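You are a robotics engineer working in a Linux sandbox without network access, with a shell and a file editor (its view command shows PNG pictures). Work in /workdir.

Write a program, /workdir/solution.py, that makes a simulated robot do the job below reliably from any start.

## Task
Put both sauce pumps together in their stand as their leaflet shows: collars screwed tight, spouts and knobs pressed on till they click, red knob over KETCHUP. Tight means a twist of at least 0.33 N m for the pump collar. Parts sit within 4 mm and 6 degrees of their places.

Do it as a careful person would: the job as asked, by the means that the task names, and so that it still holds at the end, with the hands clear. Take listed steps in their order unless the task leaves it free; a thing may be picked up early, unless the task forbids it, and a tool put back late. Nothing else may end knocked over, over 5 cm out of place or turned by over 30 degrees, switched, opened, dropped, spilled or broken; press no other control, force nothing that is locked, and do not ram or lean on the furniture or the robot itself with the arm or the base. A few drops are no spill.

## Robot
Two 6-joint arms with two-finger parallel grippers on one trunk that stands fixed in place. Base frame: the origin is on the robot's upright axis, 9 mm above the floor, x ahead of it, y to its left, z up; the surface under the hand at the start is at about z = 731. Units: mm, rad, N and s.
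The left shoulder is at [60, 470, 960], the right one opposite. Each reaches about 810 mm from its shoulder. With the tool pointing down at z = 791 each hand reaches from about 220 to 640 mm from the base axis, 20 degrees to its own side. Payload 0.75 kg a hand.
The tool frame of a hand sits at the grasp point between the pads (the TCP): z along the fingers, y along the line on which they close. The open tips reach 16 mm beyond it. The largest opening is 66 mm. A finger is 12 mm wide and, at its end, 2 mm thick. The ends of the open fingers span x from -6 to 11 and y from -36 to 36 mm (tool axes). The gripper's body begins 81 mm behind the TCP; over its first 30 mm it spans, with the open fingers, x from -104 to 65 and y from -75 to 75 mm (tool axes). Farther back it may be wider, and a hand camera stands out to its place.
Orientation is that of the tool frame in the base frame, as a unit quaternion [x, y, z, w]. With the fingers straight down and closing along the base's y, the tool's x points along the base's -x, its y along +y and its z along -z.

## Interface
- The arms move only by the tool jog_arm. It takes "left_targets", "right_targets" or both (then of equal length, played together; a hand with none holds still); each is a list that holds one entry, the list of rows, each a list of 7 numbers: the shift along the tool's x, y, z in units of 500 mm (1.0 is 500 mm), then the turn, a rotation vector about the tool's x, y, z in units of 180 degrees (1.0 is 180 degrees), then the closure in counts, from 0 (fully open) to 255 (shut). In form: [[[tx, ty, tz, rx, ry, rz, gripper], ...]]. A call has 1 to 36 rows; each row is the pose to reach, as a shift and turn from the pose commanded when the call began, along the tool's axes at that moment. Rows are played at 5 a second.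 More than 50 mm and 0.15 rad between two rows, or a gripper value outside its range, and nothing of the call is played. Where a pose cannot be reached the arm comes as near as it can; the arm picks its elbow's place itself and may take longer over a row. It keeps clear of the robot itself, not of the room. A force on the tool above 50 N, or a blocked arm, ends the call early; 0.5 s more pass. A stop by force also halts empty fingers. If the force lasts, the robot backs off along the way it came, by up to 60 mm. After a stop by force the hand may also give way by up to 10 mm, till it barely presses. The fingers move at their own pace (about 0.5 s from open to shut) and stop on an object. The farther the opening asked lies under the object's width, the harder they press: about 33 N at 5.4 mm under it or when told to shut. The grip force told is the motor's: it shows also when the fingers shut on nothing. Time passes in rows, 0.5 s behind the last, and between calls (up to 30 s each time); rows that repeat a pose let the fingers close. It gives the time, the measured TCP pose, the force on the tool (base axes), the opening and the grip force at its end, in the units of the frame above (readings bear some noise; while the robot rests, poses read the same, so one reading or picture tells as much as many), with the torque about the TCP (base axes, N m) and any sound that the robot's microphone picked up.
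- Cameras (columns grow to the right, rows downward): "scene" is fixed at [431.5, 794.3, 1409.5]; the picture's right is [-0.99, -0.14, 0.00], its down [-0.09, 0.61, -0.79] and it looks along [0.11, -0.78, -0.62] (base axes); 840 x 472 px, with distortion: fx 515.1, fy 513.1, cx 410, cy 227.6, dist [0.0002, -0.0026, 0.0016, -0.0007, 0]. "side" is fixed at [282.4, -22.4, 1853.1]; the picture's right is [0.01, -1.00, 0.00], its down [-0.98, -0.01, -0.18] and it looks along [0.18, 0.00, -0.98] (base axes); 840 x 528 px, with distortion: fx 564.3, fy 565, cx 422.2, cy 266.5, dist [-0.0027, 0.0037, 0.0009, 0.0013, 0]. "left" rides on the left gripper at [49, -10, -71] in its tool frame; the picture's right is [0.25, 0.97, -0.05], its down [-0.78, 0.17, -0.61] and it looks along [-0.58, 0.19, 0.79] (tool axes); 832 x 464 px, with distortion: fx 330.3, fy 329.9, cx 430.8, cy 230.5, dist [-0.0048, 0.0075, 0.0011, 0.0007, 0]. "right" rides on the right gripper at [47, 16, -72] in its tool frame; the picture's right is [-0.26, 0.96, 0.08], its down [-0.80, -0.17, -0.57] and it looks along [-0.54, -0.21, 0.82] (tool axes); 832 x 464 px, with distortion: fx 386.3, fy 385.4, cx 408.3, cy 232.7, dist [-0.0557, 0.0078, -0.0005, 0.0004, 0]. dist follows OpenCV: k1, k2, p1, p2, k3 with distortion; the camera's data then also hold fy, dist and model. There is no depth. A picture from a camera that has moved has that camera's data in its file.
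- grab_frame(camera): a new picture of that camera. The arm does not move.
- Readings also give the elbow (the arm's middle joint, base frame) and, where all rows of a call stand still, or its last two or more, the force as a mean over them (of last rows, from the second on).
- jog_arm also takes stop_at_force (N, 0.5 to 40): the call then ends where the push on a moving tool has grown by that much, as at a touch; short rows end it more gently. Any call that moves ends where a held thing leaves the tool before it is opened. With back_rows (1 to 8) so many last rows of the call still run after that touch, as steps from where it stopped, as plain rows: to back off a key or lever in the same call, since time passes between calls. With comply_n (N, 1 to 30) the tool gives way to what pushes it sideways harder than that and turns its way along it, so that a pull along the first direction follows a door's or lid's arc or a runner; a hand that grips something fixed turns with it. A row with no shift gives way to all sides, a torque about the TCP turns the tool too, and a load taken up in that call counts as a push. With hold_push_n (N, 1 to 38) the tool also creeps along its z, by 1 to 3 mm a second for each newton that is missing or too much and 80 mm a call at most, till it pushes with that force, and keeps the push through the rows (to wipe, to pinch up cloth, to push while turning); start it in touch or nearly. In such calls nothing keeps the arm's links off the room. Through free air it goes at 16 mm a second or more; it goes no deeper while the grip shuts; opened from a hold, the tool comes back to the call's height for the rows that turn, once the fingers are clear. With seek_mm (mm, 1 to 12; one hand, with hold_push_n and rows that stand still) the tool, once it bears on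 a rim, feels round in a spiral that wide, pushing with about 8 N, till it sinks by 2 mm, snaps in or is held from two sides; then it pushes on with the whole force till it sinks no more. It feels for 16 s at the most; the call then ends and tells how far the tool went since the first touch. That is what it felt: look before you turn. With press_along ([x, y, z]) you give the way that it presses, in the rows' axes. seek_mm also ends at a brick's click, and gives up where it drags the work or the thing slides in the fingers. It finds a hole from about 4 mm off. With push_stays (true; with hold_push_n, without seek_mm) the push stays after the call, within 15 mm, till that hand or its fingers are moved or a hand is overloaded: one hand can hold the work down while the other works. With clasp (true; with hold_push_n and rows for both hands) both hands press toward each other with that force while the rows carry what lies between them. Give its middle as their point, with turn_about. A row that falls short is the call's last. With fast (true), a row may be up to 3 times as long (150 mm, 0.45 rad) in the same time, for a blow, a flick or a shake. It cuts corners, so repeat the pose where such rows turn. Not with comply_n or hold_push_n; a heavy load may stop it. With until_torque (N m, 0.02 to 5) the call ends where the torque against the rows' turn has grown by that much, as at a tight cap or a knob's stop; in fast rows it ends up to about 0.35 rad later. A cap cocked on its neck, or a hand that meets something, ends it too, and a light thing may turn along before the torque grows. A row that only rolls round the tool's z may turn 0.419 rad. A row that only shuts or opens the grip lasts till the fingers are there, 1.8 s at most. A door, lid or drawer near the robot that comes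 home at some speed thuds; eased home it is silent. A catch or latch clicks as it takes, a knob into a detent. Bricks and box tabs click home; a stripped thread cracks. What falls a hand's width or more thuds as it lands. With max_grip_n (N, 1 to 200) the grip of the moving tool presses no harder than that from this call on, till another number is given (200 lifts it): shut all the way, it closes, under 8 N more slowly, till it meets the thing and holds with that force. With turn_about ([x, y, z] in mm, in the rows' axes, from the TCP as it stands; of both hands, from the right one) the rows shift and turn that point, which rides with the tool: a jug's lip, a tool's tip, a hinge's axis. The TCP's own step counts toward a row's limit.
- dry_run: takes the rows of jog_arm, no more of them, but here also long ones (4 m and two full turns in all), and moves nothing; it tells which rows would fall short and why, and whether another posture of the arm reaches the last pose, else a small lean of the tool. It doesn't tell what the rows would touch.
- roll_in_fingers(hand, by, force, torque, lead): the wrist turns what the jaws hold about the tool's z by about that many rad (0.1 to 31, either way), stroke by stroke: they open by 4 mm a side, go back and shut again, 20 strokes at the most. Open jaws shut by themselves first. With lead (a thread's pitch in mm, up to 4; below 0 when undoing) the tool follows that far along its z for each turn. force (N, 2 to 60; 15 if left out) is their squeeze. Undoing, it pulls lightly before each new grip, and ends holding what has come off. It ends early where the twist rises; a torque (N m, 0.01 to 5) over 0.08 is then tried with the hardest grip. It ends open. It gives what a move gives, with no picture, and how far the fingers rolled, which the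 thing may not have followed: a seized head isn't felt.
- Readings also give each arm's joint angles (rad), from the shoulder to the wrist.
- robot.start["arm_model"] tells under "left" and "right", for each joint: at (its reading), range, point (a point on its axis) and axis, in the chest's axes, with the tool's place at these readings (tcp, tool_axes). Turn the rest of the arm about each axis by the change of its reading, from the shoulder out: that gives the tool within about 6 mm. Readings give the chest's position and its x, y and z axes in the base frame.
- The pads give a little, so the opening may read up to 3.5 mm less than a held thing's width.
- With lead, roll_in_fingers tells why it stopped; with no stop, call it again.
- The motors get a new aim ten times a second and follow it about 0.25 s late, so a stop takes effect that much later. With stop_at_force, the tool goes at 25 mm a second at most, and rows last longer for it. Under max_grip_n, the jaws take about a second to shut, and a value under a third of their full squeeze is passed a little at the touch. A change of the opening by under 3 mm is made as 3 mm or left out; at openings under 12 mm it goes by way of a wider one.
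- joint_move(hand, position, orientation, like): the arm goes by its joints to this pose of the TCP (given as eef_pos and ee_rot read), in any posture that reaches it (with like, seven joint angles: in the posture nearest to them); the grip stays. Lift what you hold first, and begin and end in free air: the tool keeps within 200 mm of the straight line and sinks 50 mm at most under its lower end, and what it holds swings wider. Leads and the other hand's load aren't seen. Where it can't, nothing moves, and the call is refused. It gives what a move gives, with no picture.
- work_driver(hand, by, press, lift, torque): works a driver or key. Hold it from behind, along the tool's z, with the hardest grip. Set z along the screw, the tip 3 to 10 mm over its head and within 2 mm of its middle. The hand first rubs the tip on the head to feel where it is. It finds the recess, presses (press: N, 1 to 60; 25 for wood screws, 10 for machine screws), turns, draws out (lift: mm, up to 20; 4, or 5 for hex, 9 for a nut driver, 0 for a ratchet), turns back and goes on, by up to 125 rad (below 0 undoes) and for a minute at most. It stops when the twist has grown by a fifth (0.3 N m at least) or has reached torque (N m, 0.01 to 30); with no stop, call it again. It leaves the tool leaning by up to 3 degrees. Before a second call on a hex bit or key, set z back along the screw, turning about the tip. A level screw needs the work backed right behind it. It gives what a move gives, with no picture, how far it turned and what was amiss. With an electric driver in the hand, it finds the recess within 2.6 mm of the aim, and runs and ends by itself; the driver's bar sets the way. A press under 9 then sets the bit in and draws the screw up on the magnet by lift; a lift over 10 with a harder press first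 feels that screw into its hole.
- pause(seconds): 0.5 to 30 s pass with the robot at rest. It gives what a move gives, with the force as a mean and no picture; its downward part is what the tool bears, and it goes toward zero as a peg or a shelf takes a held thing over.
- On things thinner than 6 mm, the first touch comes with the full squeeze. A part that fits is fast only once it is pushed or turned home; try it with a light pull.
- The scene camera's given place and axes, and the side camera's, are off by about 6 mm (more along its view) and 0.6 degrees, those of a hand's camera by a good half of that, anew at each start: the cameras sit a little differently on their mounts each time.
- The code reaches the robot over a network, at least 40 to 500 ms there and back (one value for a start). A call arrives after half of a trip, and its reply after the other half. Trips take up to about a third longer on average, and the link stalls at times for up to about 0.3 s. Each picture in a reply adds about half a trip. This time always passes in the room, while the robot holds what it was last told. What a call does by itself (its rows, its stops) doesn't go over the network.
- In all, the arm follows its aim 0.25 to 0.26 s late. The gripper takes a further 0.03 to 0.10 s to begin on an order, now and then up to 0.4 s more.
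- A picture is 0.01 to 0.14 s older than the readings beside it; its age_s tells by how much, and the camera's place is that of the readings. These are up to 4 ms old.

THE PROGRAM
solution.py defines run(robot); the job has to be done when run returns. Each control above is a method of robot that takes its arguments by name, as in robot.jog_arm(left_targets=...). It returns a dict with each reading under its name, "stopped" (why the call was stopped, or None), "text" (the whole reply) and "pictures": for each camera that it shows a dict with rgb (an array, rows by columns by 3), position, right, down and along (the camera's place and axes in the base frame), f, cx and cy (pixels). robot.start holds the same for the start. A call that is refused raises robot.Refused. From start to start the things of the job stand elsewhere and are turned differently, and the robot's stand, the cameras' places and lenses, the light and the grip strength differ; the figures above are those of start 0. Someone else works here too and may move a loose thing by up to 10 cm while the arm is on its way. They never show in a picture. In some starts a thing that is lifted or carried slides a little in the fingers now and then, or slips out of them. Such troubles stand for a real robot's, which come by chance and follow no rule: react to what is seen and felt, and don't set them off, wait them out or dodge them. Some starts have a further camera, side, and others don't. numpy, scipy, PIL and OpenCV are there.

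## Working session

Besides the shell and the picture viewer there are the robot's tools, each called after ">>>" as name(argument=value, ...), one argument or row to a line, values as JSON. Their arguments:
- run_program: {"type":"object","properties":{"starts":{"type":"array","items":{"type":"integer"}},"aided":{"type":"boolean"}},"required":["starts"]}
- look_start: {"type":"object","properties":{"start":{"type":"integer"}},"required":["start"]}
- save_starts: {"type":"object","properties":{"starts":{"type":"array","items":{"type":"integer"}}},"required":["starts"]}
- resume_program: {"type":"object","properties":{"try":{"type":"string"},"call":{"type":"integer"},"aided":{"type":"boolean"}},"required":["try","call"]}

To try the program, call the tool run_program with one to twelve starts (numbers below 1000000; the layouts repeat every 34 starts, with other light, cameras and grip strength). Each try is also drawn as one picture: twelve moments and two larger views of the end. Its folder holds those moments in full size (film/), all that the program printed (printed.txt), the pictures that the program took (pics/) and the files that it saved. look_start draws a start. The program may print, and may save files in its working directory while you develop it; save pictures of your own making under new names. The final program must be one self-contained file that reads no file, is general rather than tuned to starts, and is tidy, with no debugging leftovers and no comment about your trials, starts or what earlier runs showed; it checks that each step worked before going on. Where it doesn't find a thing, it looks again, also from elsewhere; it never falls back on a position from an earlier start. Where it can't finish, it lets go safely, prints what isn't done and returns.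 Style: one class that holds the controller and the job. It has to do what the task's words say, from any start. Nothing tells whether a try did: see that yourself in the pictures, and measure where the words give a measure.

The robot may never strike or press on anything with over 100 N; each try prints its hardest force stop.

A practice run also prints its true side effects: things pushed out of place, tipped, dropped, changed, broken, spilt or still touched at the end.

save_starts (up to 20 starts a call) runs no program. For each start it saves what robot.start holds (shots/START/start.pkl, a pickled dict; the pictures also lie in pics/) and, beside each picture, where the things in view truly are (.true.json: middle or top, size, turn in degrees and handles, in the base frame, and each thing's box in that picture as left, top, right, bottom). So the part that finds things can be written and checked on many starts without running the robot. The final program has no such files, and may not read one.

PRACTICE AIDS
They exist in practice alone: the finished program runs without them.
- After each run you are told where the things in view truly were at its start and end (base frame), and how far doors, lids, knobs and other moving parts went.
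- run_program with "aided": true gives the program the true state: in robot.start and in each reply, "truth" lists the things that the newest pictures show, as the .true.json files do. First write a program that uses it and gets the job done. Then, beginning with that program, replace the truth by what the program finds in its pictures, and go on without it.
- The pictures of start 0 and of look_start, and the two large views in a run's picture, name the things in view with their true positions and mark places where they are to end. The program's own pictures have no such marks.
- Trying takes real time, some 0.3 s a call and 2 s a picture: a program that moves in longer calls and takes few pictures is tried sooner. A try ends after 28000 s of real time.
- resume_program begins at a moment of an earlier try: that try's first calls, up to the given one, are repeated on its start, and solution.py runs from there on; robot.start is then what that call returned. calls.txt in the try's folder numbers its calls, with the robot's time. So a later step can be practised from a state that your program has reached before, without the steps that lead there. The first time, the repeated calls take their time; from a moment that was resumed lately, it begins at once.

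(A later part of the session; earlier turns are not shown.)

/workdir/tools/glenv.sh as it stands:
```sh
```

```bash
cd /workdir && . tools/env.sh; cat dev.json; cat solution.py | head -20; ls -la build
```

```text
{"minutes":110,"patience":220}
import sys
sys.path[:0] = ['/workdir/tools']


def run(robot):
    import dev
    dev.run(robot)
total 1900
drwxr-xr-x  3 agent agent   4096 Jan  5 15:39 .
drwxr-xr-x 16 agent agent   4096 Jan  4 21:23 ..
drwxr-xr-x  2 agent agent   4096 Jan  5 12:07 __pycache__
-rw-r--r--  1 agent agent 684154 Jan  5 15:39 final.py
-rw-r--r--  1 agent agent 684930 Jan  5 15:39 sol.py
-rw-r--r--  1 agent agent 556966 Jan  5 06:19 weights.txt
```

```bash
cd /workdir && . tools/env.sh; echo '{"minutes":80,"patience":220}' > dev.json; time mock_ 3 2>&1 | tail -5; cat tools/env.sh
```

```text
3: alone:plunger alone:spout OK calls 413 time 1087 plans spout:26 spout:17 | picks 25 hindr 
. /workdir/tools/glenv.sh
export LP_NUM_THREADS=0 OPENBLAS_NUM_THREADS=1 MALLOC_MMAP_THRESHOLD_=1000000000 MALLOC_TRIM_THRESHOLD_=1000000000
bgrun(){ python -c "import subprocess,sys;subprocess.Popen(sys.argv[2:],stdout=open(sys.argv[1],'w'),stderr=subprocess.STDOUT,stdin=subprocess.DEVNULL,start_new_session=True,preexec_fn=lambda:__import__('os').nice(15))" "$@"; }
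waittrain(){ for i in $(seq 1 114); do pgrep -f "python3.13 tools/train.py" >/dev/null || break; sleep 5; done; }
train2(){ rm -f /dev/shm/n*.bin; bgrun /tmp/train11.log python tools/train.py "$@"; sleep 3; bgrun /tmp/train12.log python tools/train.py "$@"; }
export PYTHONPATH=$PYTHONPATH:/workdir/tools:/workdir/build
tr_(){ awk -v a=$2 -v b=$3 '$1>=a && $1<=b' $(python -c "import view;print(view.folder('$1'))")/trace.txt | grep -v " trace \|  -> (\[" | sed -E 's/ +/ /g;s/\[ /[/g;s/^ ?([0-9]+) [0-9.]+/\1/;s/ \([0-9.]+s\)//;s/ left / L /;s/ right / R /' | cut -c1-${4:-150}; }
ts_(){ tr_ $1 $2 $3 200 | grep -v "^[0-9]* travel\|^[0-9]* watch\|^[0-9]* find .* 0.00 \|^[0-9]* approach \| withdraw \|^[0-9]* -> \|^[0-9]* carry\|^[0-9]* choose" | awk '/glide/{sub(/\] \[[^]]*\] F/,"] F");sub(/Mz [^ ]* /,"")} {print}' | cut -c1-${4:-130}; }
mock_(){ for n in "$@"; do echo "$n: $(python tools/mock.py $n 2>&1 | uniq -c | tr -s ' ' | sed 's/^ 1 //;s/Both pumps.*/OK/' | tr '\n' ' ' | cut -c1-260)"; done; }
real	0m10.633s
user	0m10.513s
sys	0m0.082s
```

>>> run_program(
  starts=[249,262,297,264,265,269,271,250],
  aided=true,
)

```text
start 249: the program ran to its end; ended at 1693 s after 1022 calls; force stops 0; side effects: none; picture: runs/037_start249/film.png
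truly, at the start (base frame, mm): drip pan middle [414.0, 301.0, 755.0], turned -102.0 degrees; drip grate middle [449.0, -81.0, 752.0], turned 97.0 degrees; pump barrel middle [571.0, 200.0, 795.0], turned -167.0 degrees; valve ball middle [551.0, 387.0, 757.0], turned -150.0 degrees; pump spring middle [598.0, 270.0, 758.0], turned -164.0 degrees; pump plunger middle [484.0, 246.0, 784.0], turned -1.0 degrees; sauce jar middle [660.0, 197.0, 793.0], turned 76.0 degrees; pump lid middle [657.0, 333.0, 761.0], turned 97.0 degrees; pump barrel middle [517.0, -147.0, 795.0], turned 91.0 degrees; valve ball middle [463.0, -258.0, 757.0], turned 84.0 degrees; pump spring middle [612.0, -128.0, 773.0], turned -9.0 degrees; pump plunger middle [545.0, -339.0, 784.0], turned 164.0 degrees; sauce jar middle [690.0, -182.0, 793.0], turned -106.0 degrees; pump lid middle [701.0, -306.0, 761.0], turned 90.0 degrees; pump collar middle [520.0, 168.0, 762.0], turned -137.0 degrees; pump spout middle [561.0, 315.0, 757.0], turned -90.0 degrees
truly, at the end (base frame, mm): drip pan middle [522.0, -4.0, 763.0], turned -86.0 degrees; drip grate middle [523.0, -5.0, 768.0], turned 94.0 degrees; pump barrel middle [623.0, 57.0, 827.0], turned 138.0 degrees; pump plunger middle [623.0, 59.0, 872.0], turned -87.0 degrees; sauce jar middle [606.0, 57.0, 801.0], turned 94.0 degrees; pump lid middle [606.0, 57.0, 851.0], turned -87.0 degrees; pump plunger middle [632.0, -47.0, 872.0], turned -121.0 degrees; sauce jar middle [615.0, -48.0, 801.0], turned -88.0 degrees; pump lid middle [614.0, -48.0, 851.0], turned -88.0 degrees; pump collar middle [623.0, 58.0, 864.0], turned -16.0 degrees; pump spout middle [548.0, 54.0, 876.0], turned -86.0 degrees; red pump knob middle [623.0, 60.0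, 908.0], turned 79.0 degrees; pump collar middle [631.0, -48.0, 864.0], turned -154.0 degrees; pump spout middle [556.0, -51.0, 876.0], turned -86.0 degrees; yellow pump knob middle [632.0, -46.0, 908.0], turned 89.0 degrees
Trouble: the right arm was left short of its aim
Trouble: the right arm was left short of its aim
Trouble: the right arm was left short of its aim
Both pumps are put together.
calls 1021 time 1693 cpu 183 seated 20

start 262: the program ran to its end; ended at 563 s after 272 calls; force stops 0; side effects: none; picture: runs/037_start262/film.png
truly, at the start (base frame, mm): drip pan middle [397.0, 225.0, 763.0], turned 96.0 degrees; drip grate middle [415.0, -262.0, 764.0], turned -95.0 degrees; pump barrel middle [526.0, 156.0, 802.0], turned -121.0 degrees; valve ball middle [389.0, 46.0, 764.0], turned 23.0 degrees; pump spring middle [427.0, 350.0, 780.0], turned 156.0 degrees; pump plunger middle [509.0, 197.0, 792.0], turned 86.0 degrees; sauce jar middle [613.0, 181.0, 801.0], turned -19.0 degrees; pump lid middle [605.0, 341.0, 768.0], turned -86.0 degrees; pump barrel middle [556.0, -180.0, 802.0], turned 9.0 degrees; valve ball middle [551.0, -287.0, 764.0], turned 5.0 degrees; pump spring middle [475.0, -381.0, 780.0], turned -90.0 degrees; pump plunger middle [432.0, -368.0, 792.0], turned 120.0 degrees; sauce jar middle [658.0, -208.0, 801.0], turned 17.0 degrees; pump lid middle [668.0, -344.0, 768.0], turned 160.0 degrees; pump collar middle [474.0, 149.0, 769.0], turned 35.0 degrees; pump spout middle [484.0, 333.0, 763.0], turned -105.0 degrees
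truly, at the end (base frame, mm): drip pan middle [473.0, -20.0, 771.0], turned 95.0 degrees; drip grate middle [461.0, 20.0, 780.0], turned -85.0 degrees; pump barrel middle [527.0, 156.0, 802.0], turned -121.0 degrees; valve ball middle [390.0, 46.0, 764.0], turned 23.0 degrees; pump spring middle [427.0, 350.0, 780.0], turned 156.0 degrees; pump plunger middle [509.0, 197.0, 792.0], turned 86.0 degrees; sauce jar middle [613.0, 181.0, 801.0], turned -19.0 degrees; pump lid middle [606.0, 341.0, 768.0], turned -86.0 degrees; pump barrel middle [556.0, -180.0, 802.0], turned 9.0 degrees; valve ball middle [551.0, -287.0, 764.0], turned 5.0 degrees; pump spring middle [475.0, -381.0, 780.0], turned -90.0 degrees; pump plunger middle [432.0, -368.0, 792.0], turned 120.0 degrees; sauce jar middle [658.0, -208.0, 801.0], turned 17.0 degrees; pump lid middle [668.0, -344.0, 768.0], turned 160.0 degrees; pump collar middle [474.0, 149.0, 769.0], turned 35.0 degrees; pump spout middle [484.0, 333.0, 763.0], turned -105.0 degrees
Trouble: the right arm was stopped in row 23 (right hand): the held thing left the tool; 
Trouble: the grate has moved
Trouble: the grate has moved
Trouble: the grate has moved
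dev limit
calls 272 time 563 cpu 128 seated 1

start 297: the program ran to its end; ended at 2033 s after 1036 calls; force stops 0; side effects: none; picture: runs/037_start297/film.png
truly, at the start (base frame, mm): drip pan middle [402.0, 279.0, 752.0], turned 94.0 degrees; drip grate middle [420.0, -250.0, 753.0], turned 86.0 degrees; pump barrel middle [530.0, 199.0, 792.0], turned -49.0 degrees; valve ball middle [426.0, 149.0, 753.0], turned -10.0 degrees; pump spring middle [499.0, 310.0, 770.0], turned -159.0 degrees; pump plunger middle [394.0, 9.0, 781.0], turned -137.0 degrees; sauce jar middle [622.0, 225.0, 790.0], turned -85.0 degrees; pump lid middle [590.0, 355.0, 758.0], turned -35.0 degrees; pump barrel middle [553.0, -145.0, 792.0], turned -65.0 degrees; valve ball middle [477.0, -117.0, 753.0], turned -65.0 degrees; pump spring middle [509.0, -276.0, 770.0], turned -48.0 degrees; pump plunger middle [471.0, -360.0, 781.0], turned 28.0 degrees; sauce jar middle [643.0, -173.0, 790.0], turned 121.0 degrees; pump lid middle [640.0, -306.0, 758.0], turned -52.0 degrees; pump collar middle [475.0, 213.0, 758.0], turned 43.0 degrees; pump spout middle [494.0, 394.0, 773.0], turned -86.0 degrees
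truly, at the end (base frame, mm): drip pan middle [469.0, 21.0, 760.0], turned 94.0 degrees; drip grate middle [469.0, 19.0, 765.0], turned 94.0 degrees; pump plunger middle [575.0, 82.0, 871.0], turned -156.0 degrees; sauce jar middle [557.0, 82.0, 798.0], turned -88.0 degrees; pump lid middle [557.0, 81.0, 850.0], turned -89.0 degrees; pump plunger middle [582.0, -24.0, 871.0], turned 92.0 degrees; sauce jar middle [563.0, -26.0, 798.0], turned 93.0 degrees; pump lid middle [563.0, -25.0, 850.0], turned -88.0 degrees; pump collar middle [574.0, 82.0, 863.0], turned 102.0 degrees; pump spout middle [494.0, 393.0, 773.0], turned -86.0 degrees; red pump knob middle [577.0, 81.0, 908.0], turned -2.0 degrees; pump collar middle [581.0, -24.0, 863.0], turned 44.0 degrees; pump spout middle [539.0, -362.0, 748.0], turned -136.0 degrees; yellow pump knob middle [583.0, -23.0, 909.0], turned -6.0 degrees; pump stand middle [529.0, 26.0, 787.0], turned -86.0 degrees; green parts board middle [541.0, 27.0, 753.0], turned -86.0 degrees
Trouble: the right arm was stopped in row 6 (right hand): the held thing left the tool; t
Trouble: the spring does not go in
Trouble: the spout cannot be reached
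dev limit
calls 1035 time 2033 cpu 256 seated 18

start 264: the program ran to its end; ended at 1182 s after 672 calls; force stops 2, the hardest at 50 N; side effects: none; picture: runs/037_start264/film.png
truly, at the start (base frame, mm): drip pan middle [400.0, 194.0, 757.0], turned 95.0 degrees; drip grate middle [444.0, -304.0, 758.0], turned 87.0 degrees; pump barrel middle [524.0, 120.0, 796.0], turned -70.0 degrees; valve ball middle [520.0, 280.0, 758.0], turned -102.0 degrees; pump spring middle [510.0, 217.0, 774.0], turned 176.0 degrees; pump plunger middle [518.0, 181.0, 785.0], turned 93.0 degrees; sauce jar middle [614.0, 146.0, 794.0], turned -146.0 degrees; pump lid middle [616.0, 272.0, 763.0], turned 94.0 degrees; pump barrel middle [397.0, 8.0, 796.0], turned -111.0 degrees; valve ball middle [395.0, -242.0, 749.0], turned -91.0 degrees; pump spring middle [500.0, -307.0, 774.0], turned 82.0 degrees; pump plunger middle [428.0, -431.0, 785.0], turned 124.0 degrees; sauce jar middle [625.0, -243.0, 794.0], turned -81.0 degrees; pump lid middle [653.0, -370.0, 763.0], turned -156.0 degrees; pump collar middle [472.0, 114.0, 763.0], turned -95.0 degrees; pump spout middle [498.0, 341.0, 757.0], turned -20.0 degrees
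truly, at the end (base frame, mm): drip pan middle [473.0, -50.0, 765.0], turned -85.0 degrees; drip grate middle [474.0, -52.0, 770.0], turned 96.0 degrees; pump barrel middle [576.0, 8.0, 828.0], turned -33.0 degrees; pump plunger middle [575.0, 8.0, 872.0], turned 135.0 degrees; sauce jar middle [557.0, 8.0, 802.0], turned -85.0 degrees; pump lid middle [558.0, 7.0, 851.0], turned -85.0 degrees; pump barrel middle [384.0, -254.0, 756.0], turned -6.0 degrees; pump plunger middle [371.0, -296.0, 754.0], turned 161.0 degrees; sauce jar middle [563.0, -94.0, 802.0], turned -85.0 degrees; pump lid middle [562.0, -95.0, 851.0], turned -85.0 degrees; pump collar middle [475.0, 114.0, 763.0], turned -95.0 degrees; pump spout middle [499.0, 342.0, 757.0], turned -19.0 degrees; red pump knob middle [460.0, 197.0, 765.0], turned -157.0 degrees; pump collar middle [529.0, -248.0, 763.0], turned 30.0 degrees; pump spout middle [524.0, -422.0, 757.0], turned -169.0 degrees; yellow pump knob middle [374.0, -167.0, 759.0], turned -152.0 degrees
Trouble: the right arm was stopped in row 4 (right hand): the held thing left the tool; t
Trouble: the spring does not go in
Trouble: the plunger is not in its place
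Trouble: the plunger has moved
Trouble: the plunger has slid in the grip
Trouble: the plunger has slid in the grip
Trouble: the right arm was stopped in row 8 (right hand): the force on the tool passed it
Trouble: the right arm was stopped in row 8 (right hand): the force on the tool passed it
Trouble: the plunger is not to be seen
Trouble: the plunger is not to be seen
Trouble: the plunger is not to be seen
Trouble: the plunger is not to be seen
dev limit
calls 672 time 1182 cpu 260 seated 13

start 265: the program ran to its end; ended at 1547 s after 934 calls; force stops 0; side effects: none; picture: runs/037_start265/film.png
truly, at the start (base frame, mm): drip pan middle [422.0, 163.0, 759.0], turned -92.0 degrees; drip grate middle [406.0, -332.0, 760.0], turned 98.0 degrees; pump barrel middle [495.0, 59.0, 797.0], turned 53.0 degrees; valve ball middle [483.0, 240.0, 760.0], turned -14.0 degrees; pump spring middle [434.0, 286.0, 776.0], turned 11.0 degrees; pump plunger middle [506.0, 96.0, 787.0], turned 21.0 degrees; sauce jar middle [614.0, 98.0, 796.0], turned 138.0 degrees; pump lid middle [613.0, 237.0, 764.0], turned 83.0 degrees; pump barrel middle [522.0, -261.0, 797.0], turned 24.0 degrees; valve ball middle [491.0, -479.0, 760.0], turned 85.0 degrees; pump spring middle [394.0, -94.0, 776.0], turned 62.0 degrees; pump plunger middle [521.0, -404.0, 787.0], turned -147.0 degrees; sauce jar middle [600.0, -282.0, 796.0], turned 157.0 degrees; pump lid middle [604.0, -425.0, 764.0], turned 156.0 degrees; pump collar middle [384.0, 32.0, 765.0], turned -20.0 degrees; pump spout middle [513.0, 284.0, 754.0], turned 7.0 degrees
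truly, at the end (base frame, mm): drip pan middle [459.0, -93.0, 766.0], turned -92.0 degrees; drip grate middle [458.0, -93.0, 771.0], turned 87.0 degrees; pump barrel middle [567.0, -44.0, 830.0], turned 36.0 degrees; pump spring middle [567.0, -44.0, 816.0], turned -15.0 degrees; pump plunger middle [566.0, -44.0, 874.0], turned 13.0 degrees; sauce jar middle [550.0, -43.0, 803.0], turned 86.0 degrees; pump lid middle [550.0, -43.0, 854.0], turned -95.0 degrees; pump barrel middle [563.0, -149.0, 830.0], turned 33.0 degrees; valve ball middle [563.0, -149.0, 798.0], turned 21.0 degrees; pump spring middle [563.0, -149.0, 816.0], turned 46.0 degrees; pump plunger middle [563.0, -148.0, 874.0], turned -131.0 degrees; sauce jar middle [546.0, -147.0, 803.0], turned 85.0 degrees; pump lid middle [546.0, -148.0, 854.0], turned -95.0 degrees; pump collar middle [567.0, -45.0, 866.0], turned 128.0 degrees; pump spout middle [493.0, -38.0, 878.0], turned -94.0 degrees; red pump knob middle [566.0, -45.0, 910.0], turned 121.0 degrees
Trouble: the right arm was stopped in row 5 (right hand): the held thing left the tool; t
Trouble: the ball has moved
Both pumps are put together.
calls 934 time 1547 cpu 167 seated 20

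start 269: the program ran to its end; ended at 1603 s after 911 calls; force stops 0; side effects: none; picture: runs/037_start269/film.png
truly, at the start (base frame, mm): drip pan middle [412.0, 162.0, 761.0], turned 94.0 degrees; drip grate middle [422.0, -351.0, 762.0], turned 84.0 degrees; pump barrel middle [418.0, 293.0, 800.0], turned 148.0 degrees; valve ball middle [465.0, 253.0, 762.0], turned -165.0 degrees; pump spring middle [514.0, 247.0, 778.0], turned 61.0 degrees; pump plunger middle [404.0, -137.0, 790.0], turned 27.0 degrees; sauce jar middle [609.0, 107.0, 799.0], turned 167.0 degrees; pump lid middle [591.0, 263.0, 766.0], turned -172.0 degrees; pump barrel middle [476.0, -234.0, 800.0], turned -133.0 degrees; valve ball middle [565.0, -406.0, 762.0], turned 100.0 degrees; pump spring middle [557.0, -348.0, 778.0], turned 164.0 degrees; pump plunger middle [472.0, -467.0, 790.0], turned -22.0 degrees; sauce jar middle [646.0, -270.0, 799.0], turned 80.0 degrees; pump lid middle [675.0, -390.0, 766.0], turned 93.0 degrees; pump collar middle [480.0, 106.0, 767.0], turned -112.0 degrees; pump spout middle [497.0, 301.0, 756.0], turned 21.0 degrees
truly, at the end (base frame, mm): drip pan middle [479.0, -92.0, 769.0], turned 94.0 degrees; drip grate middle [480.0, -94.0, 774.0], turned 95.0 degrees; pump barrel middle [584.0, -31.0, 833.0], turned 80.0 degrees; valve ball middle [584.0, -31.0, 801.0], turned -111.0 degrees; pump spring middle [584.0, -31.0, 819.0], turned 19.0 degrees; pump plunger middle [584.0, -32.0, 878.0], turned -61.0 degrees; sauce jar middle [566.0, -32.0, 807.0], turned 92.0 degrees; pump lid middle [566.0, -32.0, 858.0], turned -88.0 degrees; pump barrel middle [593.0, -135.0, 833.0], turned -137.0 degrees; valve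 ball middle [593.0, -135.0, 801.0], turned -45.0 degrees; pump spring middle [593.0, -135.0, 819.0], turned 177.0 degrees; pump plunger middle [593.0, -135.0, 878.0], turned 42.0 degrees; sauce jar middle [575.0, -136.0, 807.0], turned 93.0 degrees; pump lid middle [575.0, -136.0, 858.0], turned -88.0 degrees; pump collar middle [583.0, -32.0, 870.0], turned -137.0 degrees; pump spout middle [508.0, -35.0, 883.0], turned -87.0 degrees
Trouble: the jar has moved
Both pumps are put together.
calls 910 time 1603 cpu 157 seated 20

start 271: the program ran to its end; ended at 1886 s after 1067 calls; force stops 0; side effects: none; picture: runs/037_start271/film.png
truly, at the start (base frame, mm): drip pan middle [417.0, 224.0, 761.0], turned 82.0 degrees; drip grate middle [355.0, -228.0, 757.0], turned 80.0 degrees; pump barrel middle [379.0, -62.0, 800.0], turned -92.0 degrees; valve ball middle [410.0, 100.0, 762.0], turned -55.0 degrees; pump spring middle [549.0, 296.0, 778.0], turned -62.0 degrees; pump plunger middle [521.0, 189.0, 789.0], turned -153.0 degrees; sauce jar middle [609.0, 157.0, 798.0], turned 2.0 degrees; pump lid middle [627.0, 281.0, 766.0], turned -99.0 degrees; pump barrel middle [506.0, -199.0, 800.0], turned -153.0 degrees; valve ball middle [454.0, -323.0, 762.0], turned -163.0 degrees; pump spring middle [392.0, -401.0, 778.0], turned 117.0 degrees; pump plunger middle [362.0, -105.0, 789.0], turned 8.0 degrees; sauce jar middle [599.0, -237.0, 798.0], turned 99.0 degrees; pump lid middle [588.0, -362.0, 766.0], turned 133.0 degrees; pump collar middle [487.0, 127.0, 767.0], turned 20.0 degrees; pump spout middle [516.0, 351.0, 756.0], turned 19.0 degrees
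truly, at the end (base frame, mm): drip pan middle [452.0, -24.0, 768.0], turned 85.0 degrees; drip grate middle [452.0, -24.0, 773.0], turned 85.0 degrees; pump barrel middle [562.0, 19.0, 833.0], turned -133.0 degrees; pump spring middle [563.0, 19.0, 819.0], turned -67.0 degrees; pump plunger middle [561.0, 19.0, 878.0], turned 125.0 degrees; sauce jar middle [545.0, 21.0, 806.0], turned -96.0 degrees; pump lid middle [544.0, 21.0, 857.0], turned -97.0 degrees; pump barrel middle [554.0, -85.0, 833.0], turned -137.0 degrees; pump spring middle [555.0, -85.0, 819.0], turned 90.0 degrees; pump plunger middle [553.0, -85.0, 878.0], turned -5.0 degrees; sauce jar middle [536.0, -84.0, 806.0], turned 85.0 degrees; pump lid middle [536.0, -84.0, 857.0], turned -96.0 degrees; pump collar middle [561.0, 19.0, 870.0], turned 147.0 degrees; pump spout middle [486.0, 28.0, 882.0], turned -96.0 degrees; red pump knob middle [558.0, 19.0, 915.0], turned 100.0 degrees; pump collar middle [553.0, -85.0, 870.0], turned -32.0 degrees
Trouble: the lid has moved
Trouble: the plunger is not in its place
Both pumps are put together.
calls 1065 time 1886 cpu 185 seated 20

start 250: the program ran to its end; ended at 1731 s after 931 calls; force stops 0; side effects: none; picture: runs/037_start250/film.png
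truly, at the start (base frame, mm): drip pan middle [352.0, 342.0, 756.0], turned 110.0 degrees; drip grate middle [404.0, -324.0, 753.0], turned -84.0 degrees; pump barrel middle [458.0, 165.0, 796.0], turned -5.0 degrees; valve ball middle [463.0, 395.0, 757.0], turned -154.0 degrees; pump spring middle [476.0, 309.0, 774.0], turned 165.0 degrees; pump plunger middle [511.0, 246.0, 785.0], turned 139.0 degrees; sauce jar middle [616.0, 214.0, 795.0], turned -97.0 degrees; pump lid middle [603.0, 358.0, 762.0], turned -142.0 degrees; pump barrel middle [403.0, -149.0, 796.0], turned 67.0 degrees; valve ball middle [630.0, -24.0, 757.0], turned -154.0 degrees; pump spring middle [533.0, -327.0, 774.0], turned -124.0 degrees; pump plunger middle [473.0, -315.0, 785.0], turned -150.0 degrees; sauce jar middle [636.0, -194.0, 795.0], turned -10.0 degrees; pump lid middle [641.0, -316.0, 762.0], turned -104.0 degrees; pump collar middle [393.0, -54.0, 762.0], turned -11.0 degrees; pump spout middle [480.0, 377.0, 777.0], turned -86.0 degrees
truly, at the end (base frame, mm): drip pan middle [455.0, 8.0, 764.0], turned 94.0 degrees; drip grate middle [455.0, 5.0, 769.0], turned -87.0 degrees; pump barrel middle [568.0, -38.0, 829.0], turned 44.0 degrees; valve ball middle [560.0, 67.0, 797.0], turned -62.0 degrees; pump spring middle [560.0, 67.0, 815.0], turned 104.0 degrees; pump plunger middle [561.0, 67.0, 875.0], turned 113.0 degrees; sauce jar middle [543.0, 66.0, 802.0], turned -88.0 degrees; pump lid middle [543.0, 66.0, 854.0], turned -90.0 degrees; pump barrel middle [560.0, 67.0, 829.0], turned 75.0 degrees; valve ball middle [568.0, -38.0, 797.0], turned 94.0 degrees; pump spring middle [567.0, -38.0, 815.0], turned -146.0 degrees; pump plunger middle [568.0,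 -38.0, 875.0], turned -66.0 degrees; sauce jar middle [550.0, -39.0, 802.0], turned 92.0 degrees; pump lid middle [549.0, -38.0, 854.0], turned -88.0 degrees; pump collar middle [560.0, 66.0, 867.0], turned 66.0 degrees; pump spout middle [484.0, 65.0, 879.0], turned -87.0 degrees
Both pumps are put together.
calls 931 time 1731 cpu 222 seated 20
```

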